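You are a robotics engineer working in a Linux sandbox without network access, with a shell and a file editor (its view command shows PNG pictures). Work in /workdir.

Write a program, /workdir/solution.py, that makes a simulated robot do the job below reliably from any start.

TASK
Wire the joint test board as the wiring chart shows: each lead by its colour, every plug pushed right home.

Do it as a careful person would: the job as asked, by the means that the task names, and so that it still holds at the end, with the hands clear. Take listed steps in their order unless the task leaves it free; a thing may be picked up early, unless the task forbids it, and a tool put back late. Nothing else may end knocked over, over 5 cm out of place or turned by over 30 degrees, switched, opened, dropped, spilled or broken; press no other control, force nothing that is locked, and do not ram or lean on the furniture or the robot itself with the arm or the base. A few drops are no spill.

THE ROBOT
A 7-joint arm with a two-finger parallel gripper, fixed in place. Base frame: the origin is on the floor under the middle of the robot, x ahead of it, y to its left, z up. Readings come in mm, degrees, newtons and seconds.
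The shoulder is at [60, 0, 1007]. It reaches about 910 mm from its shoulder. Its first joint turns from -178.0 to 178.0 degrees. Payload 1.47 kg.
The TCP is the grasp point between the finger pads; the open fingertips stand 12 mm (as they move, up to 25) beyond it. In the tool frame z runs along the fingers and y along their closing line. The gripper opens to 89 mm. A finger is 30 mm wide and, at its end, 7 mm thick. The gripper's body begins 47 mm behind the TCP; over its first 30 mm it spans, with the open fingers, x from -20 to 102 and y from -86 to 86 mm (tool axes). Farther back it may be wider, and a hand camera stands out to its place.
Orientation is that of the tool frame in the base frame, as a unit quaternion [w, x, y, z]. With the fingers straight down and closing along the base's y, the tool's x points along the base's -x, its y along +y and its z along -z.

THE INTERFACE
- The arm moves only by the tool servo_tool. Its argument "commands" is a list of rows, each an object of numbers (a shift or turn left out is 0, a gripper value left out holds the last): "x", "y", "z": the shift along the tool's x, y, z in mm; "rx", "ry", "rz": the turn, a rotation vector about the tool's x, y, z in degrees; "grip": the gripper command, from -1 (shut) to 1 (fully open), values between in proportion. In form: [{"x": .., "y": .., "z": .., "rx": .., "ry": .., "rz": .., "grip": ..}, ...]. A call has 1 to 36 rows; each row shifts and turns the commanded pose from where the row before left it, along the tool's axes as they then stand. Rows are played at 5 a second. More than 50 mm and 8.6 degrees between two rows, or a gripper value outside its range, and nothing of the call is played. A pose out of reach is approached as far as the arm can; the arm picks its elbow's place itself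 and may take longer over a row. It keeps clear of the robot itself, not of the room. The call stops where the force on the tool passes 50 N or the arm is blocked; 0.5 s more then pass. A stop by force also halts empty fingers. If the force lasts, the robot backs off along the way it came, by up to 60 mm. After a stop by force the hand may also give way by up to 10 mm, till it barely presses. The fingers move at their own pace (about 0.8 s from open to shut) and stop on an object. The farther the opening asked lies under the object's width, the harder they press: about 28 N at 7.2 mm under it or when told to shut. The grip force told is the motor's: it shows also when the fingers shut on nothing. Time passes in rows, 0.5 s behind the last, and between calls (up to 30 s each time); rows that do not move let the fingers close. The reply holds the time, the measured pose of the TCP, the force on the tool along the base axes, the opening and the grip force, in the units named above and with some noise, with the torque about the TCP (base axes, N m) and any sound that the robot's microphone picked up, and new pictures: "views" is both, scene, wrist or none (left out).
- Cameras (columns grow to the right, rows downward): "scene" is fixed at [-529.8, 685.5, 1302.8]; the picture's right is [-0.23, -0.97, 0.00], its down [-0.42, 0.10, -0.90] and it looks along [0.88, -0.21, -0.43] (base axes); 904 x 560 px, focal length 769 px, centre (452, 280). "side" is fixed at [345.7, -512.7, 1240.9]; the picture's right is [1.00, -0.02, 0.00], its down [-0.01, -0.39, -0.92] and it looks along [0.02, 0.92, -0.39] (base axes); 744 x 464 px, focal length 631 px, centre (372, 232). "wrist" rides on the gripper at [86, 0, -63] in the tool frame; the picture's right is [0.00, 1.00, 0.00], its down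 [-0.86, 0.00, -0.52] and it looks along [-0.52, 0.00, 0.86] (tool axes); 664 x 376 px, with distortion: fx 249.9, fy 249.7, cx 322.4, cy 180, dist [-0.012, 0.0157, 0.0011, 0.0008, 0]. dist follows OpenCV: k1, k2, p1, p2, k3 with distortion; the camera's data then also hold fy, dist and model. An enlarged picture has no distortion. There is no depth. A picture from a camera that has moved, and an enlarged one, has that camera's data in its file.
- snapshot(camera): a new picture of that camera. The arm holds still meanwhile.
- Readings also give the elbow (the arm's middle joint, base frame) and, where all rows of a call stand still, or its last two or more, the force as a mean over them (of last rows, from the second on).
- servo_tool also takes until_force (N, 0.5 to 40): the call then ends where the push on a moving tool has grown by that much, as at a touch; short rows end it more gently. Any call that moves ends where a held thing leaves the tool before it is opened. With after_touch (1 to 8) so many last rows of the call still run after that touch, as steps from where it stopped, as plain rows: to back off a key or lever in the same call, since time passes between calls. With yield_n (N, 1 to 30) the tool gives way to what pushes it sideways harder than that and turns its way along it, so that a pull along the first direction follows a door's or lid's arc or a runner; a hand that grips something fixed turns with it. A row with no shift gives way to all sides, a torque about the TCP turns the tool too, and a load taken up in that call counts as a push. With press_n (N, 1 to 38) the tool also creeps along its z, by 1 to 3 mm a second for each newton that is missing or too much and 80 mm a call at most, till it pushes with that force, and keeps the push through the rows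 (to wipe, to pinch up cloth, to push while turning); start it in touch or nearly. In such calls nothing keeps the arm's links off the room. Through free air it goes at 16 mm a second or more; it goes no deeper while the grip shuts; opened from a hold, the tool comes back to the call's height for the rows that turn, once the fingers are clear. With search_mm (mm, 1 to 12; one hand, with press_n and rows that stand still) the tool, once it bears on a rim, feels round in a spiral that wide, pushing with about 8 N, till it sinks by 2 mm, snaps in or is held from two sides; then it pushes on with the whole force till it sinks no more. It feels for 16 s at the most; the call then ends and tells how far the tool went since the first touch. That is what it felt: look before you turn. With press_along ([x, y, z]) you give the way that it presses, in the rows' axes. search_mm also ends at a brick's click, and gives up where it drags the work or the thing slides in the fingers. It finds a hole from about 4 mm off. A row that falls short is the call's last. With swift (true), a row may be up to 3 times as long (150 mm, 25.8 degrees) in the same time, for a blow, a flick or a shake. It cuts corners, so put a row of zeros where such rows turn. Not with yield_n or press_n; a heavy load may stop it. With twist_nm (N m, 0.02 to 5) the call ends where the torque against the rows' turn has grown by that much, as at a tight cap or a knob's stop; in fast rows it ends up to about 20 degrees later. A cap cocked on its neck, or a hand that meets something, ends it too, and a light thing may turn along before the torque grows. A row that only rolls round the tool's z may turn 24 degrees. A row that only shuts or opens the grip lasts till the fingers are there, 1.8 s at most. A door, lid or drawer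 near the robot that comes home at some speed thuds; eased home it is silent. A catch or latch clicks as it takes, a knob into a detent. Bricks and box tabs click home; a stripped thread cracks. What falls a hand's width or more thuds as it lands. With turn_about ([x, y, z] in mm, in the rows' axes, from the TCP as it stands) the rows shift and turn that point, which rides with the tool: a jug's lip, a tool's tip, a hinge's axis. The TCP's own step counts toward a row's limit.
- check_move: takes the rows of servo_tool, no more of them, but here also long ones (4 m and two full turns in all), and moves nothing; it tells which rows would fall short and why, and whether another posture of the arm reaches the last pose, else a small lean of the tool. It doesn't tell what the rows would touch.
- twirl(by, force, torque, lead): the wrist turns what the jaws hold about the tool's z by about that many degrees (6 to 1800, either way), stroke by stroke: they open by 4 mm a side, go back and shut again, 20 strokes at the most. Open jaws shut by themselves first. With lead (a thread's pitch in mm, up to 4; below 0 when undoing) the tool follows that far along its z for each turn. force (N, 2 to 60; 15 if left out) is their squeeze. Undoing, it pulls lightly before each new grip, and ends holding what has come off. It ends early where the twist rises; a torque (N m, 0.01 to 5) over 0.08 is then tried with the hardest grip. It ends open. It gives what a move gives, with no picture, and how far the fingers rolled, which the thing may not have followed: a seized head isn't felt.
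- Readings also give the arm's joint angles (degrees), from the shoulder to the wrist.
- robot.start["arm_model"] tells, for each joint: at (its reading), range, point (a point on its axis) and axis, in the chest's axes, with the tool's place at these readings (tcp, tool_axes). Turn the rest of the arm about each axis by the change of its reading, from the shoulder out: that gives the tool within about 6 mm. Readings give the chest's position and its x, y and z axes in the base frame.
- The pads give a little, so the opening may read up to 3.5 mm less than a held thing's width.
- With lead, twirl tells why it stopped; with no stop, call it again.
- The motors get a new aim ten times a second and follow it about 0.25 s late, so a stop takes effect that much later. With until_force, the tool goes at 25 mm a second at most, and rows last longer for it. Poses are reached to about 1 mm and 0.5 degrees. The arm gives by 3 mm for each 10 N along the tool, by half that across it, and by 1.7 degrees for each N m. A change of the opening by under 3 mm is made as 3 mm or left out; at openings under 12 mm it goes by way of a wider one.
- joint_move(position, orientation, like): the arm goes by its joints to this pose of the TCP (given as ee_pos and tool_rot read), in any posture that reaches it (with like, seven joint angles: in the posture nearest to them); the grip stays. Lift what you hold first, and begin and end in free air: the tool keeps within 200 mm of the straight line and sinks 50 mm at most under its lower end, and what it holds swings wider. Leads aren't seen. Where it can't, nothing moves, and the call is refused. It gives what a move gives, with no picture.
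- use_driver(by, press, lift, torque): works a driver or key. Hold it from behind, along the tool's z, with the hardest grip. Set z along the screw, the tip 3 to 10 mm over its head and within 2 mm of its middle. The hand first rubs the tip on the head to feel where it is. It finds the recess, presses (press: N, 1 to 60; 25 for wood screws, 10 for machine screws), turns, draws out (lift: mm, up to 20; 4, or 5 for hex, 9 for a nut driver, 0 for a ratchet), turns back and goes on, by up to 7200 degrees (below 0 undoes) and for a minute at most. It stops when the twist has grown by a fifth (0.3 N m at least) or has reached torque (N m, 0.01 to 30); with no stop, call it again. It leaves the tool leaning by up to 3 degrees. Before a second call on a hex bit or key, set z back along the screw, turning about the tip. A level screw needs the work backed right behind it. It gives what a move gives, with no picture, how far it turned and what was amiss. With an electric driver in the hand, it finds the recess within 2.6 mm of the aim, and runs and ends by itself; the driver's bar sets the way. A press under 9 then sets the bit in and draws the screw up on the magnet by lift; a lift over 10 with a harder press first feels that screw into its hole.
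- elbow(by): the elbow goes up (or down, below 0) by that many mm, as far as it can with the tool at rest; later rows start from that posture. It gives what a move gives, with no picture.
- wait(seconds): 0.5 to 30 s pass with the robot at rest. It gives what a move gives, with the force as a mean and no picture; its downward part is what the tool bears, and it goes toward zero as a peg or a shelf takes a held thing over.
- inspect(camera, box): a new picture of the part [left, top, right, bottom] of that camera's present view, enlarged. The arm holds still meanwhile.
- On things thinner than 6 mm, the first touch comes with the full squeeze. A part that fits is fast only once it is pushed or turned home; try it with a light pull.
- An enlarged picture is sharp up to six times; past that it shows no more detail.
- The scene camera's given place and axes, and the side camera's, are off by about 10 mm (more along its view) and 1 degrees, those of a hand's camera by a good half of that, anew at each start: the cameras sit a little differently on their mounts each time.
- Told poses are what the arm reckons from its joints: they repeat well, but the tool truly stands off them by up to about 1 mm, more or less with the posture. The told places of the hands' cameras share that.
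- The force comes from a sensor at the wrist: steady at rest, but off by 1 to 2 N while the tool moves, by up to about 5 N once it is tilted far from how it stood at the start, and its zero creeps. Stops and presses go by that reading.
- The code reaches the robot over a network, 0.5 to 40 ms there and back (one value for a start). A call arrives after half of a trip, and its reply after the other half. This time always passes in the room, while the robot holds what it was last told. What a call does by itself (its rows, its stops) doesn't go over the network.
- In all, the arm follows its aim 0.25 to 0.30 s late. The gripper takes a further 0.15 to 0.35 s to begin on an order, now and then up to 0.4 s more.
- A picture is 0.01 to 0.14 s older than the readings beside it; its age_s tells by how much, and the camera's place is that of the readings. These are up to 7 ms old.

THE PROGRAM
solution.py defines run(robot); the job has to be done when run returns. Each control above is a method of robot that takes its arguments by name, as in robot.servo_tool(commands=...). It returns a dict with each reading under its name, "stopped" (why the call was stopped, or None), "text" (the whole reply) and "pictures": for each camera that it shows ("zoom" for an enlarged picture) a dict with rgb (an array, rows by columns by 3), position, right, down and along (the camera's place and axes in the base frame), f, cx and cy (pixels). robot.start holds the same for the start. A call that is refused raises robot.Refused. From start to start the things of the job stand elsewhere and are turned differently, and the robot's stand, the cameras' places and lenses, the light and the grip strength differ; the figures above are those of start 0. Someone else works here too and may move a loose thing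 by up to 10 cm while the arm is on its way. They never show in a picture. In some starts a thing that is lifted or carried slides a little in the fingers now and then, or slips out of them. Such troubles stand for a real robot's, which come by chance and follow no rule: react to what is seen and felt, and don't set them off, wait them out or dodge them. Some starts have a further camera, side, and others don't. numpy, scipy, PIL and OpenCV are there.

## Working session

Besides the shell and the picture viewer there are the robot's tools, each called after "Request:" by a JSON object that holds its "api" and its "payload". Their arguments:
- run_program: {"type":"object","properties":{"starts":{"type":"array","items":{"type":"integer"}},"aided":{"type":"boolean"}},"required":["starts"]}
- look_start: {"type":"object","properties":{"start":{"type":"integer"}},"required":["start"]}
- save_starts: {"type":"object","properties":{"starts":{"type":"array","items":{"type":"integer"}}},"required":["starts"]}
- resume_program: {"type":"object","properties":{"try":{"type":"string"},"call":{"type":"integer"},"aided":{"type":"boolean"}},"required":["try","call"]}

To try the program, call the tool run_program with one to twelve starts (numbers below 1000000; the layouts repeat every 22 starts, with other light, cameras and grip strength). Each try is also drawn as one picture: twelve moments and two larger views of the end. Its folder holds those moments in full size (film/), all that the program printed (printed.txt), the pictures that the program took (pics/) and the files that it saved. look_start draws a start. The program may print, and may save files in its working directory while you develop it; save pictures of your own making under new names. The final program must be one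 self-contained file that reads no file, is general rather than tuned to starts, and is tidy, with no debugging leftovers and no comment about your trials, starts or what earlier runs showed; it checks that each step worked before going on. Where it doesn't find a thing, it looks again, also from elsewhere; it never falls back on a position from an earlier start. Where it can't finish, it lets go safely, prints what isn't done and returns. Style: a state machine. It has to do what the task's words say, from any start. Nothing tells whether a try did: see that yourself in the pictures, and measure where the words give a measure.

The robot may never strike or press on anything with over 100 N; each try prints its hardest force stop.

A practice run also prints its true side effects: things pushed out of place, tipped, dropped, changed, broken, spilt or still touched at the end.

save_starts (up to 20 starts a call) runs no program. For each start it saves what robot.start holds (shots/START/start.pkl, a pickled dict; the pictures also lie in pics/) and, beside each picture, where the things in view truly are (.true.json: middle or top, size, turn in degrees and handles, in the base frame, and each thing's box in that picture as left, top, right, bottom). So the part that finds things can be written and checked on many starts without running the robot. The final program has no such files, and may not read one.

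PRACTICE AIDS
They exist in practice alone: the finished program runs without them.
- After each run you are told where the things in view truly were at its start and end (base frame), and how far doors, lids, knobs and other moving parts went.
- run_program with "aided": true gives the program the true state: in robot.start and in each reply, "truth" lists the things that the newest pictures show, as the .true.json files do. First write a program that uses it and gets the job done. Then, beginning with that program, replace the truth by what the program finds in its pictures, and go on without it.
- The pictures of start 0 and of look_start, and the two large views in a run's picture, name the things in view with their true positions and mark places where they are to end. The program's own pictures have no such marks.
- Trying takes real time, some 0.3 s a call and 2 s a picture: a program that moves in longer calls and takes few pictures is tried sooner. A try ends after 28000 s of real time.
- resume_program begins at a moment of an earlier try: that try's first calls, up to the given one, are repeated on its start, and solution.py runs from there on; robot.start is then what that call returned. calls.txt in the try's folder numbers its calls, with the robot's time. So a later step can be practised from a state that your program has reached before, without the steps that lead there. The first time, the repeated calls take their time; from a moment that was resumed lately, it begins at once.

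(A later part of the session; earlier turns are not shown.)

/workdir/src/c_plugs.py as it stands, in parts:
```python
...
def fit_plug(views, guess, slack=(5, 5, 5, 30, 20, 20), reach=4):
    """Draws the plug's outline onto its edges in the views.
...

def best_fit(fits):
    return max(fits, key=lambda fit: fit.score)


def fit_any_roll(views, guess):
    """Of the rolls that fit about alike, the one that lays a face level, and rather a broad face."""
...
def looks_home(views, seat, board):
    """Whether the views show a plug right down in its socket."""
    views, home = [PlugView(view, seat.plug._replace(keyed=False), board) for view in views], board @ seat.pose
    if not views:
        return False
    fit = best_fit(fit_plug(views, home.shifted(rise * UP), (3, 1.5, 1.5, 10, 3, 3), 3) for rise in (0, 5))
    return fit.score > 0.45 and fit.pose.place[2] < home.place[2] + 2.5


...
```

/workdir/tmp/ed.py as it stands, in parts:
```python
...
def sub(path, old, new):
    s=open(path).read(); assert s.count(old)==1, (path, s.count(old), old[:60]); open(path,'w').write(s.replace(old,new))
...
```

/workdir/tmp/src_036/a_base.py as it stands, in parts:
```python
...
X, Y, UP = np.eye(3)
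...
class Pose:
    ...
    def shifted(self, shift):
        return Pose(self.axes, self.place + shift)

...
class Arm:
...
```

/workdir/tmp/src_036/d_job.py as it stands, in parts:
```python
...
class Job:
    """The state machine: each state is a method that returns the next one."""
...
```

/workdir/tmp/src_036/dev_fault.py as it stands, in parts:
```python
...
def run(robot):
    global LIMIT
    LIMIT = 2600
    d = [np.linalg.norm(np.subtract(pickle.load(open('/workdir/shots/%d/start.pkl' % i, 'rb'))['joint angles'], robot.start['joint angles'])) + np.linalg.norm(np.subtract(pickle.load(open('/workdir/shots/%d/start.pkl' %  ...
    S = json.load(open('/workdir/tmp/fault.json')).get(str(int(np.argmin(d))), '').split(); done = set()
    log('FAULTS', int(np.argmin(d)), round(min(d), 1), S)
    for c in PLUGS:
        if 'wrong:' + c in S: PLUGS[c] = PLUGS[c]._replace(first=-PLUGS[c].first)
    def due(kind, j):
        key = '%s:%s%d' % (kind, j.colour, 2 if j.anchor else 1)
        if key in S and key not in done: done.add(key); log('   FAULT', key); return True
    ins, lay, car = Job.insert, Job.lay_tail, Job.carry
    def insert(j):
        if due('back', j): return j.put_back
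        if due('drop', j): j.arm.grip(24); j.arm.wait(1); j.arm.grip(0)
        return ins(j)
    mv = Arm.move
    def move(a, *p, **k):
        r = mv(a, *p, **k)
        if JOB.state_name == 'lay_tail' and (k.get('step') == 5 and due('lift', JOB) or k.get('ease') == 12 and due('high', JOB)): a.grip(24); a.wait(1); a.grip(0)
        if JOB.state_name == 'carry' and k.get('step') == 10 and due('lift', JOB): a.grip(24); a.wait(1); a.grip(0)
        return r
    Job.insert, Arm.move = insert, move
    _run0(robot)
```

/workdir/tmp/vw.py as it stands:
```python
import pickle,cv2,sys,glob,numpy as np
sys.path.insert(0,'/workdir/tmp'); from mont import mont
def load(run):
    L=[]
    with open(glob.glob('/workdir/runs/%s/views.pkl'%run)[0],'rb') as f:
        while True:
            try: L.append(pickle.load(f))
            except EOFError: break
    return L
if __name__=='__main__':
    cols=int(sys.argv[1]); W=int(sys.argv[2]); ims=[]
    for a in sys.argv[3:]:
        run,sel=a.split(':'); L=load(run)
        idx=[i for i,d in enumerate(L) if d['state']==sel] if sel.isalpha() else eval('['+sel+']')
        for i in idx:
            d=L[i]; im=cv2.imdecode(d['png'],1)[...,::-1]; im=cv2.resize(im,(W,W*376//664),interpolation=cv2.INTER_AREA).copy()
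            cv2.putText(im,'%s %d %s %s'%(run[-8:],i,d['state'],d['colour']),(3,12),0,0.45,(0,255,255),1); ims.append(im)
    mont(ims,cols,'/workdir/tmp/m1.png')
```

Request:
{"api": "run_program", "payload": {"starts": [220,221,222,223,224,225,226,227,228,229,256,258]}}

```text
start 220: the program ran to its end; ended at 607 s after 320 calls; force stops 0; side effects: none; picture: runs/040_start220/film.png
truly, at the start (base frame, mm): red lead middle [560.0, 231.0, 761.0]; red plug middle [474.0, 182.0, 765.0], turned -46.0 degrees; red plug middle [508.0, 147.0, 765.0], turned -46.0 degrees; grey lead middle [430.0, 367.0, 761.0]; grey plug middle [343.0, 316.0, 765.0], turned -46.0 degrees; grey plug middle [376.0, 282.0, 765.0], turned -46.0 degrees; yellow lead middle [495.0, 299.0, 761.0]; yellow plug middle [408.0, 248.0, 765.0], turned -46.0 degrees; yellow plug middle [441.0, 214.0, 765.0], turned -46.0 degrees; blue lead middle [625.0, 164.0, 761.0]; blue plug middle [538.0, 113.0, 765.0], turned -46.0 degrees; blue plug middle [571.0, 78.0, 765.0], turned -46.0 degrees; joint test board middle [232.0, 514.0, 777.0], turned -19.0 degrees; kitting board middle [505.0, 244.0, 754.0], turned -46.0 degrees
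truly, at the end (base frame, mm): red lead middle [132.0, 560.0, 902.0]; red plug middle [116.0, 502.0, 807.0], turned -34.0 degrees; red plug middle [161.0, 592.0, 819.0], turned 26.0 degrees; grey lead middle [205.0, 541.0, 826.0]; grey plug middle [167.0, 484.0, 805.0], turned -20.0 degrees; grey plug middle [248.0, 561.0, 817.0], turned -21.0 degrees; yellow lead middle [266.0, 469.0, 891.0]; yellow plug middle [276.0, 446.0, 805.0], turned -64.0 degrees; yellow plug middle [218.0, 466.0, 805.0], turned 11.0 degrees; blue lead middle [314.0, 493.0, 897.0]; blue plug middle [320.0, 430.0, 805.0], turned -19.0 degrees; blue plug middle [337.0, 530.0, 805.0], turned 132.0 degrees; joint test board middle [232.0, 514.0, 777.0], turned -19.0 degrees
truly, parts that move: test lamp switch turns from -7 (shut) to 7 (open) degrees: 7 at the start, 7 to 7 on the way, 7 at the end; tracker power switch turns from -7 (shut) to 7 (open) degrees: -7 at the start, -7 to -7 on the way, -7 at the end; log key slides from 0 (shut) to 5 (open) mm: -0 at the start, -0 to -0 on the way, -0 at the end
t 606.8 survey:None@31

start 221: the program ran to its end; ended at 658 s after 331 calls; force stops 1, the hardest at 50 N; side effects: none; picture: runs/040_start221/film.png
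truly, at the start (base frame, mm): red lead middle [478.0, 307.0, 761.0]; red plug middle [404.0, 242.0, 765.0], turned -35.0 degrees; red plug middle [443.0, 215.0, 765.0], turned -35.0 degrees; grey lead middle [324.0, 415.0, 761.0]; grey plug middle [249.0, 349.0, 765.0], turned -35.0 degrees; grey plug middle [288.0, 321.0, 765.0], turned -35.0 degrees; yellow lead middle [401.0, 361.0, 761.0]; yellow plug middle [325.0, 294.0, 765.0], turned -35.0 degrees; yellow plug middle [365.0, 267.0, 765.0], turned -35.0 degrees; blue lead middle [555.0, 253.0, 761.0]; blue plug middle [479.0, 186.0, 765.0], turned -35.0 degrees; blue plug middle [519.0, 159.0, 765.0], turned -35.0 degrees; kitting board middle [422.0, 309.0, 754.0], turned -35.0 degrees; joint test board middle [176.0, 613.0, 777.0], turned -40.0 degrees
truly, at the end (base frame, mm): red lead middle [99.0, 690.0, 902.0]; red plug middle [62.0, 642.0, 807.0], turned -57.0 degrees; red plug middle [137.0, 710.0, 819.0], turned 21.0 degrees; grey lead middle [166.0, 647.0, 833.0]; grey plug middle [104.0, 607.0, 805.0], turned -41.0 degrees; grey plug middle [207.0, 650.0, 818.0], turned -41.0 degrees; yellow lead middle [191.0, 564.0, 890.0]; yellow plug middle [193.0, 532.0, 805.0], turned -56.0 degrees; yellow plug middle [145.0, 572.0, 805.0], turned -41.0 degrees; blue lead middle [234.0, 575.0, 886.0]; blue plug middle [228.0, 502.0, 805.0], turned -55.0 degrees; blue plug middle [279.0, 590.0, 805.0], turned 112.0 degrees; joint test board middle [176.0, 612.0, 777.0], turned -40.0 degrees; wiring chart middle [241.0, 896.0, 883.0], turned -47.0 degrees
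truly, parts that move: test lamp switch turns from -7 (shut) to 7 (open) degrees: 7 at the start, 7 to 7 on the way, 7 at the end; tracker power switch turns from -7 (shut) to 7 (open) degrees: -7 at the start, -7 to -7 on the way, -7 at the end
t 658.3 survey:None@34

start 222: the program ran to its end; ended at 625 s after 321 calls; force stops 0; side effects: none; picture: runs/040_start222/film.png
truly, at the start (base frame, mm): red lead middle [675.0, 293.0, 761.0]; red plug middle [591.0, 242.0, 765.0], turned -44.0 degrees; red plug middle [625.0, 208.0, 765.0], turned -44.0 degrees; grey lead middle [541.0, 425.0, 761.0]; grey plug middle [456.0, 372.0, 765.0], turned -44.0 degrees; grey plug middle [490.0, 338.0, 765.0], turned -44.0 degrees; yellow lead middle [608.0, 359.0, 761.0]; yellow plug middle [522.0, 306.0, 765.0], turned -44.0 degrees; yellow plug middle [557.0, 272.0, 765.0], turned -44.0 degrees; blue lead middle [743.0, 228.0, 761.0]; blue plug middle [657.0, 174.0, 765.0], turned -44.0 degrees; blue plug middle [691.0, 141.0, 765.0], turned -44.0 degrees; joint test board middle [346.0, 564.0, 777.0], turned -42.0 degrees
truly, at the end (base frame, mm): red lead middle [270.0, 646.0, 902.0]; red plug middle [234.0, 597.0, 807.0], turned -56.0 degrees; red plug middle [310.0, 663.0, 819.0], turned 5.0 degrees; grey lead middle [336.0, 569.0, 831.0]; grey plug middle [274.0, 561.0, 805.0], turned -42.0 degrees; grey plug middle [379.0, 602.0, 817.0], turned -42.0 degrees; yellow lead middle [360.0, 510.0, 892.0]; yellow plug middle [361.0, 484.0, 805.0], turned -71.0 degrees; yellow plug middle [315.0, 525.0, 805.0], turned -56.0 degrees; blue lead middle [403.0, 526.0, 885.0]; blue plug middle [396.0, 453.0, 805.0], turned -56.0 degrees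; blue plug middle [449.0, 540.0, 805.0], turned 108.0 degrees; joint test board middle [346.0, 564.0, 777.0], turned -42.0 degrees
truly, parts that move: test lamp switch turns from -7 (shut) to 7 (open) degrees: 7 at the start, 7 to 7 on the way, 7 at the end; tracker power switch turns from -7 (shut) to 7 (open) degrees: -7 at the start, -7 to -7 on the way, -7 at the end
t 624.9 survey:None@34

start 223: the program ran to its end; ended at 653 s after 345 calls; force stops 0; side effects: none; picture: runs/040_start223/film.png
truly, at the start (base frame, mm): red lead middle [619.0, 275.0, 761.0]; red plug middle [530.0, 233.0, 765.0], turned -51.0 degrees; red plug middle [560.0, 196.0, 765.0], turned -51.0 degrees; grey lead middle [501.0, 421.0, 761.0]; grey plug middle [410.0, 378.0, 765.0], turned -51.0 degrees; grey plug middle [440.0, 340.0, 765.0], turned -51.0 degrees; yellow lead middle [560.0, 347.0, 761.0]; yellow plug middle [469.0, 304.0, 765.0], turned -51.0 degrees; yellow plug middle [499.0, 267.0, 765.0], turned -51.0 degrees; blue lead middle [679.0, 202.0, 761.0]; blue plug middle [587.0, 159.0, 765.0], turned -51.0 degrees; blue plug middle [617.0, 121.0, 765.0], turned -51.0 degrees; kitting board middle [566.0, 292.0, 754.0], turned -51.0 degrees; joint test board middle [263.0, 572.0, 777.0], turned -44.0 degrees
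truly, at the end (base frame, mm): red lead middle [189.0, 658.0, 901.0]; red plug middle [152.0, 610.0, 807.0], turned -44.0 degrees; red plug middle [231.0, 673.0, 819.0], turned 1.0 degrees; grey lead middle [240.0, 598.0, 834.0]; grey plug middle [191.0, 572.0, 805.0], turned -45.0 degrees; grey plug middle [297.0, 608.0, 817.0], turned -44.0 degrees; yellow lead middle [275.0, 526.0, 890.0]; yellow plug middle [274.0, 491.0, 805.0], turned -60.0 degrees; yellow plug middle [230.0, 534.0, 805.0], turned -44.0 degrees; blue lead middle [323.0, 526.0, 891.0]; blue plug middle [308.0, 459.0, 805.0], turned -60.0 degrees; blue plug middle [365.0, 544.0, 805.0], turned 108.0 degrees; joint test board middle [263.0, 572.0, 777.0], turned -44.0 degrees; kitting board middle [566.0, 292.0, 754.0], turned -51.0 degrees
truly, parts that move: test lamp switch turns from -7 (shut) to 7 (open) degrees: 7 at the start, 7 to 7 on the way, 7 at the end; tracker power switch turns from -7 (shut) to 7 (open) degrees: -7 at the start, -7 to -7 on the way, -7 at the end
t 653.3 survey:None@34

start 224: the program ran to its end; ended at 654 s after 340 calls; force stops 0; side effects: none; picture: runs/040_start224/film.png
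truly, at the start (base frame, mm): red lead middle [608.0, 295.0, 761.0]; red plug middle [526.0, 241.0, 765.0], turned -43.0 degrees; red plug middle [561.0, 208.0, 765.0], turned -43.0 degrees; grey lead middle [470.0, 423.0, 761.0]; grey plug middle [386.0, 367.0, 765.0], turned -43.0 degrees; grey plug middle [422.0, 334.0, 765.0], turned -43.0 degrees; yellow lead middle [539.0, 358.0, 761.0]; yellow plug middle [455.0, 303.0, 765.0], turned -43.0 degrees; yellow plug middle [490.0, 270.0, 765.0], turned -43.0 degrees; blue lead middle [678.0, 231.0, 761.0]; blue plug middle [593.0, 175.0, 765.0], turned -43.0 degrees; blue plug middle [628.0, 143.0, 765.0], turned -43.0 degrees
truly, at the end (base frame, mm): red lead middle [197.0, 663.0, 902.0]; red plug middle [149.0, 627.0, 807.0], turned -64.0 degrees; red plug middle [243.0, 663.0, 819.0], turned 13.0 degrees; grey lead middle [236.0, 564.0, 830.0]; grey plug middle [174.0, 579.0, 805.0], turned -61.0 degrees; grey plug middle [286.0, 581.0, 817.0], turned -62.0 degrees; yellow lead middle [245.0, 515.0, 885.0]; yellow plug middle [229.0, 476.0, 805.0], turned -62.0 degrees; yellow plug middle [200.0, 531.0, 805.0], turned -63.0 degrees; blue lead middle [278.0, 510.0, 874.0]; blue plug middle [250.0, 436.0, 805.0], turned -63.0 degrees; blue plug middle [330.0, 499.0, 805.0], turned 88.0 degrees; joint test board middle [243.0, 557.0, 777.0], turned -62.0 degrees
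truly, parts that move: tracker power switch turns from -7 (shut) to 7 (open) degrees: -7 at the start, -7 to -7 on the way, -7 at the end; test lamp switch turns from -7 (shut) to 7 (open) degrees: 7 at the start, 7 to 7 on the way, 7 at the end
t 654.1 survey:None@36 pick:grey@305

start 225: the program ran to its end; ended at 621 s after 322 calls; force stops 0; side effects: none; picture: runs/040_start225/film.png
truly, at the start (base frame, mm): red lead middle [617.0, 179.0, 761.0]; red plug middle [534.0, 126.0, 765.0], turned -44.0 degrees; red plug middle [569.0, 93.0, 765.0], turned -44.0 degrees; grey lead middle [481.0, 309.0, 761.0]; grey plug middle [396.0, 255.0, 765.0], turned -44.0 degrees; grey plug middle [431.0, 222.0, 765.0], turned -44.0 degrees; yellow lead middle [549.0, 244.0, 761.0]; yellow plug middle [464.0, 189.0, 765.0], turned -44.0 degrees; yellow plug middle [499.0, 156.0, 765.0], turned -44.0 degrees; blue lead middle [686.0, 115.0, 761.0]; blue plug middle [600.0, 60.0, 765.0], turned -44.0 degrees; blue plug middle [635.0, 27.0, 765.0], turned -44.0 degrees; joint test board middle [312.0, 497.0, 777.0], turned -35.0 degrees; kitting board middle [562.0, 189.0, 754.0], turned -44.0 degrees
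truly, at the end (base frame, mm): red lead middle [228.0, 568.0, 902.0]; red plug middle [196.0, 517.0, 807.0], turned -51.0 degrees; red plug middle [264.0, 592.0, 819.0], turned 11.0 degrees; grey lead middle [283.0, 516.0, 836.0]; grey plug middle [240.0, 486.0, 805.0], turned -35.0 degrees; grey plug middle [340.0, 538.0, 817.0], turned -35.0 degrees; yellow lead middle [331.0, 446.0, 892.0]; yellow plug middle [336.0, 419.0, 805.0], turned -66.0 degrees; yellow plug middle [285.0, 455.0, 805.0], turned -50.0 degrees; blue lead middle [374.0, 465.0, 886.0]; blue plug middle [373.0, 393.0, 805.0], turned -50.0 degrees; blue plug middle [416.0, 485.0, 805.0], turned 114.0 degrees; joint test board middle [312.0, 497.0, 777.0], turned -35.0 degrees
truly, parts that move: test lamp switch turns from -7 (shut) to 7 (open) degrees: 7 at the start, 7 to 7 on the way, 7 at the end; tracker power switch turns from -7 (shut) to 7 (open) degrees: -7 at the start, -7 to -7 on the way, -7 at the end
t 620.9 survey:None@34

start 226: the program ran to its end; ended at 646 s after 321 calls; force stops 0; side effects: none; picture: runs/040_start226/film.png
truly, at the start (base frame, mm): red lead middle [638.0, 270.0, 761.0]; red plug middle [556.0, 216.0, 765.0], turned -42.0 degrees; red plug middle [591.0, 184.0, 765.0], turned -43.0 degrees; grey lead middle [500.0, 398.0, 761.0]; grey plug middle [416.0, 342.0, 765.0], turned -42.0 degrees; grey plug middle [452.0, 309.0, 765.0], turned -43.0 degrees; yellow lead middle [569.0, 334.0, 761.0]; yellow plug middle [485.0, 278.0, 765.0], turned -42.0 degrees; yellow plug middle [521.0, 246.0, 765.0], turned -43.0 degrees; blue lead middle [708.0, 207.0, 761.0]; blue plug middle [624.0, 151.0, 765.0], turned -42.0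 degrees; blue plug middle [659.0, 119.0, 765.0], turned -43.0 degrees; joint test board middle [300.0, 545.0, 777.0], turned -39.0 degrees; kitting board middle [583.0, 280.0, 754.0], turned -42.0 degrees
truly, at the end (base frame, mm): red lead middle [216.0, 629.0, 899.0]; red plug middle [186.0, 572.0, 807.0], turned -40.0 degrees; red plug middle [259.0, 642.0, 819.0], turned 6.0 degrees; grey lead middle [293.0, 547.0, 831.0]; grey plug middle [228.0, 538.0, 805.0], turned -39.0 degrees; grey plug middle [331.0, 584.0, 817.0], turned -40.0 degrees; yellow lead middle [319.0, 500.0, 889.0]; yellow plug middle [319.0, 466.0, 805.0], turned -69.0 degrees; yellow plug middle [270.0, 505.0, 805.0], turned -53.0 degrees; blue lead middle [373.0, 497.0, 897.0]; blue plug middle [355.0, 437.0, 805.0], turned -54.0 degrees; blue plug middle [404.0, 526.0, 805.0], turned 112.0 degrees; joint test board middle [300.0, 545.0, 777.0], turned -39.0 degrees
truly, parts that move: test lamp switch turns from -7 (shut) to 7 (open) degrees: 7 at the start, 7 to 7 on the way, 7 at the end; tracker power switch turns from -7 (shut) to 7 (open) degrees: -7 at the start, -7 to -7 on the way, -7 at the end; log key slides from 0 (shut) to 5 (open) mm: -0 at the start, -0 to -0 on the way, -0 at the end
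t 645.6 survey:None@34

start 227: the program ran to its end; ended at 621 s after 318 calls; force stops 0; side effects: none; picture: runs/040_start227/film.png
truly, at the start (base frame, mm): red lead middle [636.0, 161.0, 761.0]; red plug middle [549.0, 115.0, 765.0], turned -48.0 degrees; red plug middle [581.0, 79.0, 765.0], turned -48.0 degrees; grey lead middle [512.0, 302.0, 761.0]; grey plug middle [423.0, 255.0, 765.0], turned -48.0 degrees; grey plug middle [455.0, 219.0, 765.0], turned -48.0 degrees; yellow lead middle [574.0, 231.0, 761.0]; yellow plug middle [485.0, 184.0, 765.0], turned -48.0 degrees; yellow plug middle [517.0, 148.0, 765.0], turned -48.0 degrees; blue lead middle [699.0, 91.0, 761.0]; blue plug middle [610.0, 43.0, 765.0], turned -48.0 degrees; blue plug middle [641.0, 7.0, 765.0], turned -48.0 degrees; joint test board middle [347.0, 486.0, 777.0], turned -59.0 degrees
truly, at the end (base frame, mm): red lead middle [299.0, 587.0, 902.0]; red plug middle [250.0, 552.0, 807.0], turned -72.0 degrees; red plug middle [343.0, 592.0, 819.0], turned 1.0 degrees; grey lead middle [330.0, 515.0, 838.0]; grey plug middle [278.0, 505.0, 805.0], turned -60.0 degrees; grey plug middle [390.0, 512.0, 817.0], turned -61.0 degrees; yellow lead middle [347.0, 439.0, 890.0]; yellow plug middle [337.0, 405.0, 805.0], turned -74.0 degrees; yellow plug middle [306.0, 459.0, 805.0], turned -61.0 degrees; blue lead middle [392.0, 427.0, 890.0]; blue plug middle [361.0, 365.0, 805.0], turned -75.0 degrees; blue plug middle [438.0, 432.0, 805.0], turned 90.0 degrees; joint test board middle [347.0, 486.0, 777.0], turned -59.0 degrees
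truly, parts that move: test lamp switch turns from -7 (shut) to 7 (open) degrees: 7 at the start, 7 to 7 on the way, 7 at the end
t 621.0 survey:None@33

start 228: the program ran to its end; ended at 629 s after 323 calls; force stops 0; side effects: none; picture: runs/040_start228/film.png
truly, at the start (base frame, mm): red lead middle [626.0, 329.0, 761.0]; red plug middle [546.0, 271.0, 765.0], turned -40.0 degrees; red plug middle [583.0, 240.0, 765.0], turned -40.0 degrees; grey lead middle [482.0, 450.0, 761.0]; grey plug middle [401.0, 390.0, 765.0], turned -40.0 degrees; grey plug middle [437.0, 359.0, 765.0], turned -40.0 degrees; yellow lead middle [554.0, 389.0, 761.0]; yellow plug middle [473.0, 330.0, 765.0], turned -40.0 degrees; yellow plug middle [509.0, 299.0, 765.0], turned -40.0 degrees; blue lead middle [698.0, 270.0, 761.0]; blue plug middle [617.0, 209.0, 765.0], turned -40.0 degrees; blue plug middle [654.0, 179.0, 765.0], turned -40.0 degrees
truly, at the end (base frame, mm): red lead middle [195.0, 663.0, 901.0]; red plug middle [169.0, 607.0, 807.0], turned -46.0 degrees; red plug middle [230.0, 688.0, 819.0], turned 17.0 degrees; grey lead middle [255.0, 614.0, 837.0]; grey plug middle [216.0, 580.0, 805.0], turned -30.0 degrees; grey plug middle [311.0, 641.0, 817.0], turned -31.0 degrees; yellow lead middle [312.0, 541.0, 892.0]; yellow plug middle [317.0, 522.0, 805.0], turned -61.0 degrees; yellow plug middle [263.0, 553.0, 805.0], turned -47.0 degrees; blue lead middle [356.0, 568.0, 891.0]; blue plug middle [357.0, 499.0, 805.0], turned -45.0 degrees; blue plug middle [392.0, 595.0, 805.0], turned 121.0 degrees; joint test board middle [286.0, 598.0, 777.0], turned -30.0 degrees
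truly, parts that move: test lamp switch turns from -7 (shut) to 7 (open) degrees: 7 at the start, 7 to 7 on the way, 7 at the end; tracker power switch turns from -7 (shut) to 7 (open) degrees: -7 at the start, -7 to -7 on the way, -7 at the end; log key slides from 0 (shut) to 5 (open) mm: -0 at the start, -0 to -0 on the way, -0 at the end
t 629.0 survey:None@34

start 229: the program ran to its end; ended at 622 s after 328 calls; force stops 0; side effects: none; picture: runs/040_start229/film.png
truly, at the start (base frame, mm): red lead middle [570.0, 180.0, 761.0]; red plug middle [484.0, 131.0, 765.0], turned -46.0 degrees; red plug middle [518.0, 97.0, 765.0], turned -46.0 degrees; grey lead middle [440.0, 316.0, 761.0]; grey plug middle [353.0, 266.0, 765.0], turned -46.0 degrees; grey plug middle [386.0, 231.0, 765.0], turned -46.0 degrees; yellow lead middle [505.0, 248.0, 761.0]; yellow plug middle [418.0, 197.0, 765.0], turned -46.0 degrees; yellow plug middle [451.0, 163.0, 765.0], turned -46.0 degrees; blue lead middle [636.0, 113.0, 761.0]; blue plug middle [548.0, 62.0, 765.0], turned -46.0 degrees; blue plug middle [581.0, 27.0, 765.0], turned -46.0 degrees; kitting board middle [516.0, 193.0, 754.0], turned -46.0 degrees
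truly, at the end (base frame, mm): red lead middle [234.0, 607.0, 903.0]; red plug middle [185.0, 574.0, 807.0], turned -75.0 degrees; red plug middle [278.0, 614.0, 819.0], turned 16.0 degrees; grey lead middle [279.0, 546.0, 827.0]; grey plug middle [213.0, 528.0, 805.0], turned -61.0 degrees; grey plug middle [325.0, 535.0, 817.0], turned -61.0 degrees; yellow lead middle [281.0, 460.0, 890.0]; yellow plug middle [272.0, 428.0, 805.0], turned -76.0 degrees; yellow plug middle [241.0, 481.0, 805.0], turned -61.0 degrees; blue lead middle [328.0, 447.0, 892.0]; blue plug middle [296.0, 388.0, 805.0], turned -74.0 degrees; blue plug middle [373.0, 454.0, 805.0], turned 92.0 degrees; joint test board middle [282.0, 509.0, 777.0], turned -59.0 degrees; wiring chart middle [343.0, 797.0, 883.0], turned -45.0 degrees
truly, parts that move: test lamp switch turns from -7 (shut) to 7 (open) degrees: 7 at the start, 7 to 7 on the way, 7 at the end; tracker power switch turns from -7 (shut) to 7 (open) degrees: -7 at the start, -7 to -7 on the way, -7 at the end
t 622.4 survey:None@33

start 256: the program ran to its end; ended at 636 s after 326 calls; force stops 0; side effects: none; picture: runs/040_start256/film.png
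truly, at the start (base frame, mm): red lead middle [691.0, 286.0, 761.0]; red plug middle [606.0, 236.0, 765.0], turned -45.0 degrees; red plug middle [640.0, 202.0, 765.0], turned -45.0 degrees; grey lead middle [559.0, 420.0, 761.0]; grey plug middle [473.0, 368.0, 765.0], turned -45.0 degrees; grey plug middle [506.0, 334.0, 765.0], turned -45.0 degrees; yellow lead middle [625.0, 353.0, 761.0]; yellow plug middle [538.0, 301.0, 765.0], turned -45.0 degrees; yellow plug middle [572.0, 267.0, 765.0], turned -45.0 degrees; blue lead middle [758.0, 220.0, 761.0]; blue plug middle [671.0, 168.0, 765.0], turned -45.0 degrees; blue plug middle [705.0, 134.0, 765.0], turned -45.0 degrees; joint test board middle [358.0, 599.0, 777.0], turned -43.0 degrees; kitting board middle [636.0, 298.0, 754.0], turned -45.0 degrees
truly, at the end (base frame, mm): red lead middle [285.0, 681.0, 902.0]; red plug middle [247.0, 634.0, 807.0], turned -59.0 degrees; red plug middle [324.0, 699.0, 819.0], turned 2.0 degrees; grey lead middle [335.0, 626.0, 835.0]; grey plug middle [286.0, 597.0, 805.0], turned -43.0 degrees; grey plug middle [392.0, 635.0, 817.0], turned -44.0 degrees; yellow lead middle [371.0, 551.0, 890.0]; yellow plug middle [372.0, 518.0, 805.0], turned -57.0 degrees; yellow plug middle [326.0, 560.0, 805.0], turned -59.0 degrees; blue lead middle [414.0, 561.0, 883.0]; blue plug middle [406.0, 487.0, 805.0], turned -58.0 degrees; blue plug middle [461.0, 572.0, 805.0], turned 109.0 degrees; joint test board middle [358.0, 599.0, 777.0], turned -43.0 degrees; wiring chart middle [452.0, 905.0, 883.0], turned -45.0 degrees
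truly, parts that move: test lamp switch turns from -7 (shut) to 7 (open) degrees: 7 at the start, 7 to 7 on the way, 7 at the end; tracker power switch turns from -7 (shut) to 7 (open) degrees: -7 at the start, -7 to -7 on the way, -7 at the end; log key slides from 0 (shut) to 5 (open) mm: -0 at the start, -0 to -0 on the way, -0 at the end
t 636.1 survey:None@33

start 258: the program ran to its end; ended at 630 s after 318 calls; force stops 0; side effects: none; picture: runs/040_start258/film.png
truly, at the start (base frame, mm): red lead middle [618.0, 244.0, 761.0]; red plug middle [533.0, 194.0, 765.0], turned -45.0 degrees; red plug middle [567.0, 160.0, 765.0], turned -45.0 degrees; grey lead middle [486.0, 379.0, 761.0]; grey plug middle [400.0, 327.0, 765.0], turned -45.0 degrees; grey plug middle [434.0, 293.0, 765.0], turned -45.0 degrees; yellow lead middle [552.0, 311.0, 761.0]; yellow plug middle [466.0, 260.0, 765.0], turned -45.0 degrees; yellow plug middle [499.0, 226.0, 765.0], turned -45.0 degrees; blue lead middle [685.0, 178.0, 761.0]; blue plug middle [598.0, 126.0, 765.0], turned -45.0 degrees; blue plug middle [631.0, 92.0, 765.0], turned -45.0 degrees; joint test board middle [308.0, 536.0, 777.0], turned -22.0 degrees
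truly, at the end (base frame, mm): red lead middle [215.0, 584.0, 902.0]; red plug middle [191.0, 530.0, 807.0], turned -55.0 degrees; red plug middle [241.0, 618.0, 819.0], turned 24.0 degrees; grey lead middle [282.0, 565.0, 824.0]; grey plug middle [241.0, 509.0, 805.0], turned -23.0 degrees; grey plug middle [326.0, 582.0, 817.0], turned -24.0 degrees; yellow lead middle [339.0, 490.0, 891.0]; yellow plug middle [349.0, 465.0, 805.0], turned -66.0 degrees; yellow plug middle [291.0, 489.0, 805.0], turned 8.0 degrees; blue lead middle [374.0, 517.0, 886.0]; blue plug middle [391.0, 448.0, 805.0], turned -22.0 degrees; blue plug middle [413.0, 547.0, 805.0], turned 129.0 degrees; joint test board middle [308.0, 536.0, 777.0], turned -22.0 degrees; wiring chart middle [381.0, 834.0, 883.0], turned -45.0 degrees
truly, parts that move: test lamp switch turns from -7 (shut) to 7 (open) degrees: 7 at the start, 7 to 7 on the way, 7 at the end; tracker power switch turns from -7 (shut) to 7 (open) degrees: -7 at the start, -7 to -7 on the way, -7 at the end; log key slides from 0 (shut) to 5 (open) mm: -0 at the start, -0 to -0 on the way, -0 at the end
t 629.6 survey:None@32
```

```bash
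cd /workdir/tmp; python3 sm.py 040_start221 150 700; python3 sm.py 040_start224 250 350; for i in 220 222 223 225 226 227 228 229 256 258; do python3 sm.py 040_start$i | grep -E 'nosnap|REF|FORCE |short|<|doubt|LOST|UNSEEN' | sed "s/^/$i: /"; done; grep -n -B14 -A12 'force on the tool passed' ../runs/040_start221/dbg.txt | cut -c1-250
```

```text
== 040_start221
185 gre JOIN F[0.85 [273,-154,16]L1;0.84 [225,-157,20]L-12] +3 +4 (c14 th28 d-1.5 w16.5) spot[207,-25] S:[ 0.2 -0.6 -0. ] sw0 H0.84/28 nosnap nosnap S:[ 1.5 -1.3 -0. ] sw0 H0.82/29 SNAP
304 gre DRIV F[0.90 [229,97,10]L18] +3 +4 (c1 th28 d6.0 w15.9) S:[ 0.6 -0.6 -0. ] sw0 H0.84/28 SNAP
368 yel CHA F[0.97 [367,-145,16]L0;0.96 [319,-150,16]L1] +3 +4 (c5 th28 d0.0 w13.9) spot[224,-50] S:[-0. 0. -0.] sw-15 H0.99/28 SNAP
448 yel CURR F[0.96 [219,-39,20]L8] +3 +4 (c9 th28 d3.0 w13.9) S:[ 1.2 -1.3 -0. ] sw0 H0.99/29 SNAP
506 blu CHB F[0.97 [506,-134,15]L2;0.96 [554,-130,15]L1] +3 +4 (c5 th28 d0.0 w13.9) spot[270,-50] S:[ 1. -1.6 -0. ] sw-15 H0.95/27 SNAP
588 blu FORC F[0.94 [253,-31,17]L0] +3 +4 (c10 th28 d-0.0 w13.9) S:[ 0. -0. -0.] sw60 H0.99/27 SNAP
646 blu CHECK
== 040_start224
272 gre DRIV F[0.67 [201,17,16]L66] LOST(c18 th34 d1.5)
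305 gre DRIV F[0.80 [202,18,18]L6] +3 +4 (c19 th28 d3.0 w14.1) S:[ 0. -0. 0.] sw90 H0.88/26 SNAP
222: 554 blu FORC REF F[0.94 [258,-41,16]L1] +3 +4 (c15 th28 d-0.0 w14.4) S:[-0. 0.3 -0. ] sw60 H0.97/28 SNAP
223: 608 blu CHECK doubt:yellow
226: 125 red 24 F[0.93 [37,-129,15]L42] +3 +4 (c7 th28 d6.0 w13.9) S:[ 0. -0. 0.] sw45 H0.92/26 nosnap SNAP
256: 267 gre DRIV F[0.84 [214,168,9]L12] +3 +4 (c34 th28 d-1.5 w16.4) S:[ 0. -0.3 -0. ] sw0 H0.82/21 nosnap SNAP
258: 38 red POWE F[0.97 [336,-234,16]L0;0.97 [380,-253,16]L-0] +3 +4 (c5 th28 d0.0 w13.9) spot[1,-169] S:[ 0.4 -0.6] sw-30 H0.99/28 nosnap SNAP
157-    #123 move 238.6 [151, -4, 379] az-20 t0 J [63, 21, 4, 62, -2, 96, 127] F1 w 16.5  []
158-    #124 move 246.4 [34, 37, 261] az-21 t-2 J [73, 26, 6, 78, -11, 68, 142] F0 w 16.5  []
159-    #125 move 249.2 [-13, 55, 189] az-22 t-3 J [78, 34, 4, 79, -16, 56, 151] F1 w 16.5  []
160-## carry grey JOINT ENCODER 249.2
161-    #126 leg 251.0 [-6, 41, 169] az36 t33 J [85, 28, 3, 99, -64, 46, 146] F0 w 16.5  []
162-    #127 leg 252.8 [1, 27, 149] az90 t60 J [84, 23, -2, 113, -110, 29, 131] F1 w 16.5  []
163-    look 23 None
164-   > sight_socket shift [ 0.2 -0.6 -0. ] swing 0
165-## insert grey JOINT ENCODER 253.8
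166-    #130 move 256.1 [26, 26, 119] az90 t60 J [82, 24, -2, 115, -119, 30, 139] F1 w 16.5  []
167-    look 24 76
168-   > fit_held 0.84 theta 28 from 28 tip moved [1.1 1.6 0.8]
169-    #132 move 261.6 [-2, 24, 101] az90 t61 J [84, 28, 0, 113, -118, 33, 141] F1 w 16.5  []
170-    #133 press 274.7 [1, 15, 86] az90 t70 J [84, 30, 3, 118, -130, 47, 156] F1 w 15.9 ['the tool went since the first touch: [-4.6, -8.8, -8.4]', 'stopped in row 4: it sank and bears again, or is held from two sides; the commanded pose is now the
171:    #134 press 277.4 [0, 24, 80] az89 t63 J [81, 31, 4, 113, -125, 37, 149] F2 w 15.9 ['stops so far: 1, the hardest at 50 N', 'stopped in row 11: the force on the tool passed its limit at 50 N (the readings are from after the stop); the '] []
172-    #135 move 280.5 [1, 25, 115] az89 t63 J [80, 26, 4, 114, -121, 35, 145] F0 w 15.9 ['stops so far: 1, the hardest at 50 N'] []
173-## carry grey JOINT ENCODER 280.5
174-    #136 leg 281.6 [-1, 25, 148] az90 t60 J [79, 22, 4, 114, -112, 31, 132] F1 w 15.9 ['stops so far: 1, the hardest at 50 N'] []
175-    look 25 None
176-   > sight_socket shift [ 1.5 -1.3 -0. ] swing 0
177-## insert grey JOINT ENCODER 282.6
178-    #139 move 285.2 [26, 24, 118] az90 t60 J [77, 24, 4, 116, -121, 31, 140] F0 w 15.9 ['stops so far: 1, the hardest at 50 N'] []
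179-    look 26 76
180-   > fit_held 0.82 theta 29 from 28 tip moved [ 1.7 -0.6  0.7]
181-    #141 move 292.9 [0, 23, 100] az90 t59 J [80, 28, 3, 113, -116, 32, 138] F0 w 15.9 ['stops so far: 1, the hardest at 50 N'] []
182-    #142 press 296.6 [0, 23, 80] az90 t62 J [81, 31, 4, 113, -121, 37, 143] F1 w 15.9 ['the tool went since the first touch: [-1.1, -0.7, -8.8]', 'heard: snap', 'stops so far: 1, the hardest at 50 N', 'stopped in row 4: it sank and bears again, o
183-    #143 move 298.5 [0, 23, 80] az90 t62 J [80, 31, 4, 113, -121, 37, 143] F1 w 15.9 ['stops so far: 1, the hardest at 50 N', 'stopped in row 7: the force on the tool changed by as much as was asked; the commanded pose now lies on the ro'] []
```

```bash
cd /workdir/tmp; python3 - <<'EOF'
from vw import load
import cv2
L=load('040_start221'); ims=[cv2.resize(cv2.imdecode(d['png'],1)[...,::-1],None,fx=1.5,fy=1.5,interpolation=cv2.INTER_CUBIC) for d in L if d['state']=='check']
import numpy as np
cv2.imwrite('m1.png',np.clip(np.vstack(ims)*1.3,0,255).astype(np.uint8))
EOF
grep looks_home ../runs/040_start221/dbg.txt | tr '\n' ' '
```

```text
   > looks_home red True    > looks_home red True    > looks_home grey True    > looks_home grey True    > looks_home yellow True    > looks_home yellow True    > looks_home blue True    > looks_home blue True 
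```

View /workdir/tmp/m1.png

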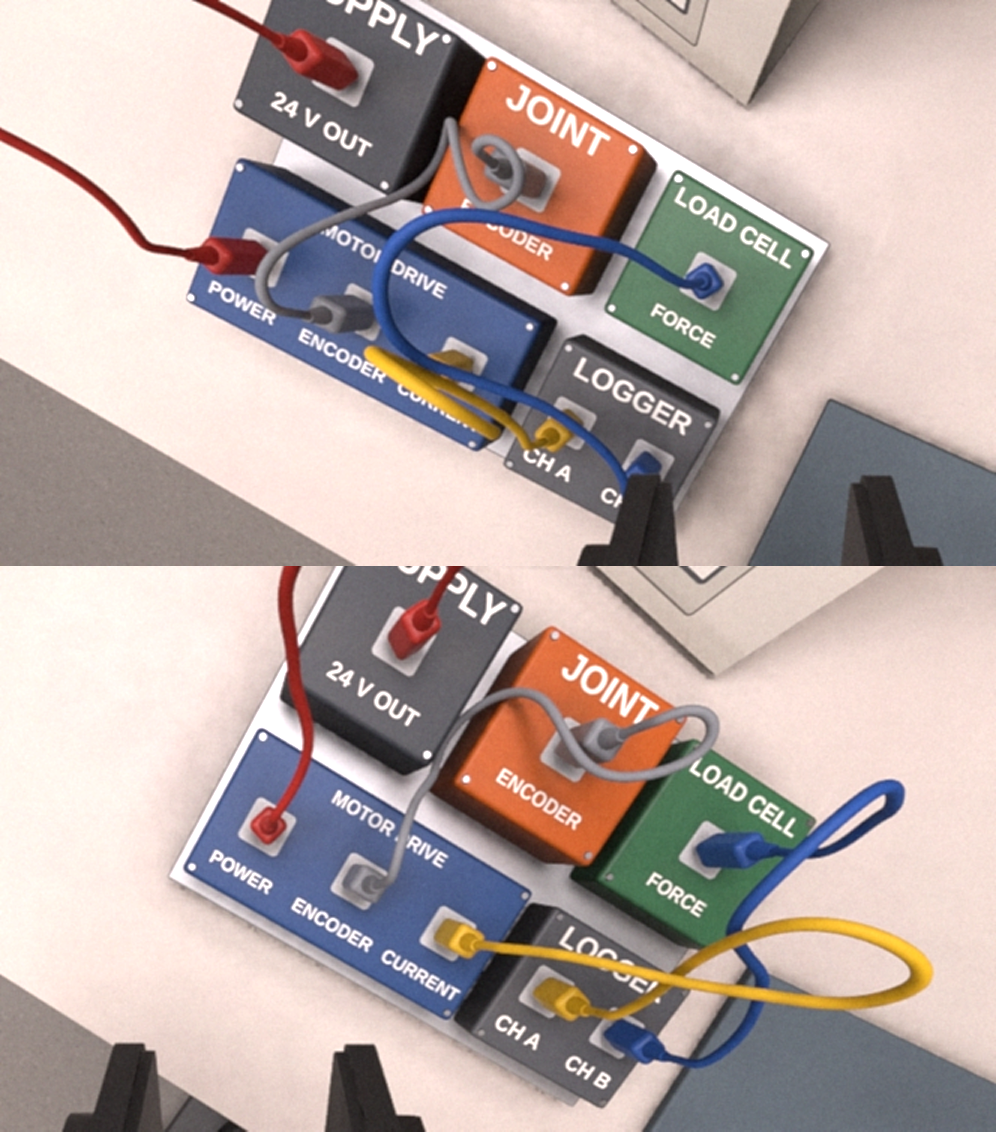

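```bash
cd /workdir/tmp; cat > e62.py <<'EOF'
from ed import *
sub(C,'''def best_fit(fits):
    return max(fits, key=lambda fit: fit.score)


''','')
sub(C,'''    fit = best_fit(fit_plug(views, home.shifted(rise * UP), (3, 1.5, 1.5, 10, 3, 3), 3) for rise in (0, 5))
''','''    fit = max((fit_plug(views, home.shifted(rise * UP), (3, 1.5, 1.5, 10, 3, 3), 3) for rise in (0, 5)),
              key=lambda fit: fit.score)
''')
F='/workdir/src/dev_fault.py'
sub(F,'''    Job.insert, Arm.move = insert, move
''','''    pk = Job.pick
    def pick(j):
        for k, sh in (('movedA', (54, 0, 0)), ('movedB', (-30, -50, 0)), ('movedC', (70, -40, 0)), ('movedD', (-12, -6, 0))):
            if due(k, j): j.board.place = j.board.place + j.board.axes @ sh
        return pk(j)
    Job.pick = pick
    Job.insert, Arm.move = insert, move
''')
EOF
python3 e62.py; echo '{"3": "movedA:red1 movedB:yellow2", "5": "movedC:grey1 movedD:blue1", "8": "movedB:red2 movedA:yellow1", "10": "movedD:red1 movedC:blue2"}' > fault.json; cd ..; ./mk.sh dev_log.py; (cd tmp; SEED=1 N=1 python3 smoke.py); ./mk.sh dev_log.py dev_fault.py
```

```text
t 719.8000000000106 survey:None@27 put_back:red@121 survey:red@137 put_back:grey@380 survey:grey@399 dropped:yellow@543
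```

Request:
{"api": "run_program", "payload": {"starts": [3,5,8,10], "aided": true}}

```text
start 3: the program ran to its end; ended at 1142 s after 549 calls; force stops 0; side effects: none; picture: runs/041_start3/film.png
truly, at the start (base frame, mm): red lead middle [619.0, 275.0, 761.0]; red plug middle [530.0, 233.0, 765.0], turned -51.0 degrees; red plug middle [560.0, 196.0, 765.0], turned -51.0 degrees; grey lead middle [501.0, 421.0, 761.0]; grey plug middle [410.0, 378.0, 765.0], turned -51.0 degrees; grey plug middle [440.0, 340.0, 765.0], turned -51.0 degrees; yellow lead middle [560.0, 347.0, 761.0]; yellow plug middle [469.0, 304.0, 765.0], turned -51.0 degrees; yellow plug middle [499.0, 267.0, 765.0], turned -51.0 degrees; blue lead middle [679.0, 202.0, 761.0]; blue plug middle [587.0, 159.0, 765.0], turned -51.0 degrees; blue plug middle [617.0, 121.0, 765.0], turned -51.0 degrees; kitting board middle [566.0, 292.0, 754.0], turned -51.0 degrees
truly, at the end (base frame, mm): red lead middle [162.0, 674.0, 849.0]; red plug middle [153.0, 610.0, 807.0], turned 43.0 degrees; red plug middle [230.0, 673.0, 819.0], turned 108.0 degrees; grey lead middle [239.0, 600.0, 836.0]; grey plug middle [191.0, 572.0, 805.0], turned -44.0 degrees; grey plug middle [297.0, 608.0, 817.0], turned -45.0 degrees; yellow lead middle [271.0, 536.0, 887.0]; yellow plug middle [275.0, 491.0, 805.0], turned -59.0 degrees; yellow plug middle [230.0, 535.0, 805.0], turned -44.0 degrees; blue lead middle [318.0, 530.0, 887.0]; blue plug middle [308.0, 459.0, 805.0], turned -57.0 degrees; blue plug middle [365.0, 543.0, 805.0], turned 108.0 degrees; joint test board middle [263.0, 572.0, 777.0], turned -44.0 degrees; kitting board middle [566.0, 292.0, 754.0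], turned -51.0 degrees
truly, parts that move: test lamp switch turns from -7 (shut) to 7 (open) degrees: 7 at the start, 7 to 7 on the way, 7 at the end; tracker power switch turns from -7 (shut) to 7 (open) degrees: -7 at the start, -7 to -7 on the way, -7 at the end
t 1142.0 survey:None@35 put_back:red@265 survey:red@289 put_back:yellow@867 survey:yellow@889

start 5: the program ran to its end; ended at 1124 s after 531 calls; force stops 0; side effects: none; picture: runs/041_start5/film.png
truly, at the start (base frame, mm): red lead middle [617.0, 179.0, 761.0]; red plug middle [534.0, 126.0, 765.0], turned -44.0 degrees; red plug middle [569.0, 93.0, 765.0], turned -44.0 degrees; grey lead middle [481.0, 309.0, 761.0]; grey plug middle [396.0, 255.0, 765.0], turned -44.0 degrees; grey plug middle [431.0, 222.0, 765.0], turned -44.0 degrees; yellow lead middle [549.0, 244.0, 761.0]; yellow plug middle [464.0, 189.0, 765.0], turned -44.0 degrees; yellow plug middle [499.0, 156.0, 765.0], turned -44.0 degrees; blue lead middle [686.0, 115.0, 761.0]; blue plug middle [600.0, 60.0, 765.0], turned -44.0 degrees; blue plug middle [635.0, 27.0, 765.0], turned -44.0 degrees; kitting board middle [562.0, 189.0, 754.0], turned -44.0 degrees
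truly, at the end (base frame, mm): red lead middle [228.0, 569.0, 902.0]; red plug middle [196.0, 517.0, 807.0], turned -51.0 degrees; red plug middle [264.0, 592.0, 819.0], turned 11.0 degrees; grey lead middle [329.0, 521.0, 834.0]; grey plug middle [241.0, 486.0, 805.0], turned 145.0 degrees; grey plug middle [341.0, 538.0, 818.0], turned -35.0 degrees; yellow lead middle [339.0, 466.0, 880.0]; yellow plug middle [336.0, 419.0, 805.0], turned -79.0 degrees; yellow plug middle [285.0, 455.0, 805.0], turned -52.0 degrees; blue lead middle [356.0, 447.0, 867.0]; blue plug middle [374.0, 393.0, 805.0], turned 88.0 degrees; blue plug middle [416.0, 485.0, 805.0], turned 116.0 degrees; joint test board middle [312.0, 498.0, 777.0], turned -35.0 degrees
truly, parts that move: test lamp switch turns from -7 (shut) to 7 (open) degrees: 7 at the start, 7 to 7 on the way, 7 at the end; tracker power switch turns from -7 (shut) to 7 (open) degrees: -7 at the start, -7 to -7 on the way, -7 at the end
t 1123.8 survey:None@34 put_back:grey@374 survey:grey@396 pick:grey@529 put_back:blue@933 survey:blue@958

start 8: the program ran to its end; ended at 2613 s after 1468 calls; force stops 0; side effects: jb red lead a on the floor; jb red lead b on the floor; picture: runs/041_start8/film.png
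truly, at the start (base frame, mm): red lead middle [626.0, 329.0, 761.0]; red plug middle [546.0, 271.0, 765.0], turned -40.0 degrees; red plug middle [583.0, 240.0, 765.0], turned -40.0 degrees; grey lead middle [482.0, 450.0, 761.0]; grey plug middle [401.0, 390.0, 765.0], turned -40.0 degrees; grey plug middle [437.0, 359.0, 765.0], turned -40.0 degrees; yellow lead middle [554.0, 389.0, 761.0]; yellow plug middle [473.0, 330.0, 765.0], turned -40.0 degrees; yellow plug middle [509.0, 299.0, 765.0], turned -40.0 degrees; blue lead middle [698.0, 270.0, 761.0]; blue plug middle [617.0, 209.0, 765.0], turned -40.0 degrees; blue plug middle [654.0, 179.0, 765.0], turned -40.0 degrees
truly, at the end (base frame, mm): red lead middle [446.0, 76.0, 5.0]; red plug middle [448.0, 96.0, 12.0], turned -112.0 degrees; red plug middle [404.0, 158.0, 7.0], turned 46.0 degrees; grey lead middle [262.0, 613.0, 832.0]; grey plug middle [216.0, 580.0, 805.0], turned -30.0 degrees; grey plug middle [311.0, 642.0, 817.0], turned -32.0 degrees; yellow lead middle [377.0, 540.0, 871.0]; yellow plug middle [358.0, 500.0, 805.0], turned -30.0 degrees; yellow plug middle [317.0, 522.0, 805.0], turned 24.0 degrees; blue lead middle [533.0, 269.0, 774.0]; blue plug middle [613.0, 213.0, 768.0], turned -169.0 degrees; blue plug middle [457.0, 394.0, 765.0], turned -145.0 degrees; joint test board middle [286.0, 598.0, 777.0], turned -30.0 degrees; kitting board middle [569.0, 325.0, 754.0], turned -39.0 degrees; test lamp switch middle [656.0, 711.0, 779.0], turned to 7.0 degrees (shut -7.0, open 7.0); wiring chart middle [405.0, 933.0, 883.0], turned -43.0 degrees
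truly, parts that move: test lamp switch turns from -7 (shut) to 7 (open) degrees: 7 at the start, 7 to 7 on the way, 7 at the end; tracker power switch turns from -7 (shut) to 7 (open) degrees: -7 at the start, -7 to -7 on the way, -7 at the end; log key slides from 0 (shut) to 5 (open) mm: -0 at the start, -0 to -0 on the way, -0 at the end
t 2613.3 survey:None@34 pick:red@156 unplug:red@180 dropped:red@184 put_back:red@527 survey:red@550 put_back:blue@1205 survey:blue@1228 put_back:blue@1361 survey:blue@1384 put_back:blue@1518 survey:blue@1539 put_back:blue@1680 survey:blue@1703 put_back:blue@1832 survey:blue@1853 put_back:blue@1981 survey:blue@2004 put_back:blue@2132 survey:blue@2155 put_back:blue@2293 survey:blue@2316 put_back:blue@2443 survey:blue@2465 put_back:blue@2593 survey:blue@2613

start 10: the program ran to its end; ended at 1919 s after 838 calls; force stops 0; side effects: none; picture: runs/041_start10/film.png
truly, at the start (base frame, mm): red lead middle [607.0, 254.0, 761.0]; red plug middle [525.0, 200.0, 765.0], turned -43.0 degrees; red plug middle [560.0, 168.0, 765.0], turned -43.0 degrees; grey lead middle [470.0, 382.0, 761.0]; grey plug middle [386.0, 326.0, 765.0], turned -43.0 degrees; grey plug middle [421.0, 294.0, 765.0], turned -43.0 degrees; yellow lead middle [538.0, 318.0, 761.0]; yellow plug middle [454.0, 262.0, 765.0], turned -43.0 degrees; yellow plug middle [490.0, 230.0, 765.0], turned -43.0 degrees; blue lead middle [677.0, 191.0, 761.0]; blue plug middle [593.0, 135.0, 765.0], turned -43.0 degrees; blue plug middle [628.0, 102.0, 765.0], turned -43.0 degrees; joint test board middle [311.0, 545.0, 777.0], turned -39.0 degrees
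truly, at the end (base frame, mm): red lead middle [206.0, 637.0, 840.0]; red plug middle [198.0, 572.0, 807.0], turned 33.0 degrees; red plug middle [270.0, 642.0, 819.0], turned 101.0 degrees; grey lead middle [292.0, 561.0, 832.0]; grey plug middle [239.0, 538.0, 805.0], turned -38.0 degrees; grey plug middle [342.0, 584.0, 817.0], turned -41.0 degrees; yellow lead middle [330.0, 500.0, 889.0]; yellow plug middle [330.0, 465.0, 805.0], turned -64.0 degrees; yellow plug middle [282.0, 504.0, 805.0], turned -57.0 degrees; blue lead middle [429.0, 474.0, 825.0]; blue plug middle [366.0, 436.0, 805.0], turned -142.0 degrees; blue plug middle [415.0, 525.0, 805.0], turned 20.0 degrees; joint test board middle [311.0, 545.0, 777.0], turned -39.0 degrees
truly, parts that move: test lamp switch turns from -7 (shut) to 7 (open) degrees: 7 at the start, 7 to 7 on the way, 7 at the end; tracker power switch turns from -7 (shut) to 7 (open) degrees: -7 at the start, -7 to -7 on the way, -7 at the end; log key slides from 0 (shut) to 5 (open) mm: -0 at the start, -0 to -0 on the way, -0 at the end
t 1919.0 survey:None@33 put_back:red@245 survey:red@267 put_back:blue@993 survey:blue@1014 put_back:blue@1221 survey:blue@1244 put_back:blue@1453 survey:blue@1476 unplug:blue@1492 dropped:blue@1495 put_back:blue@1736 survey:blue@1762
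```

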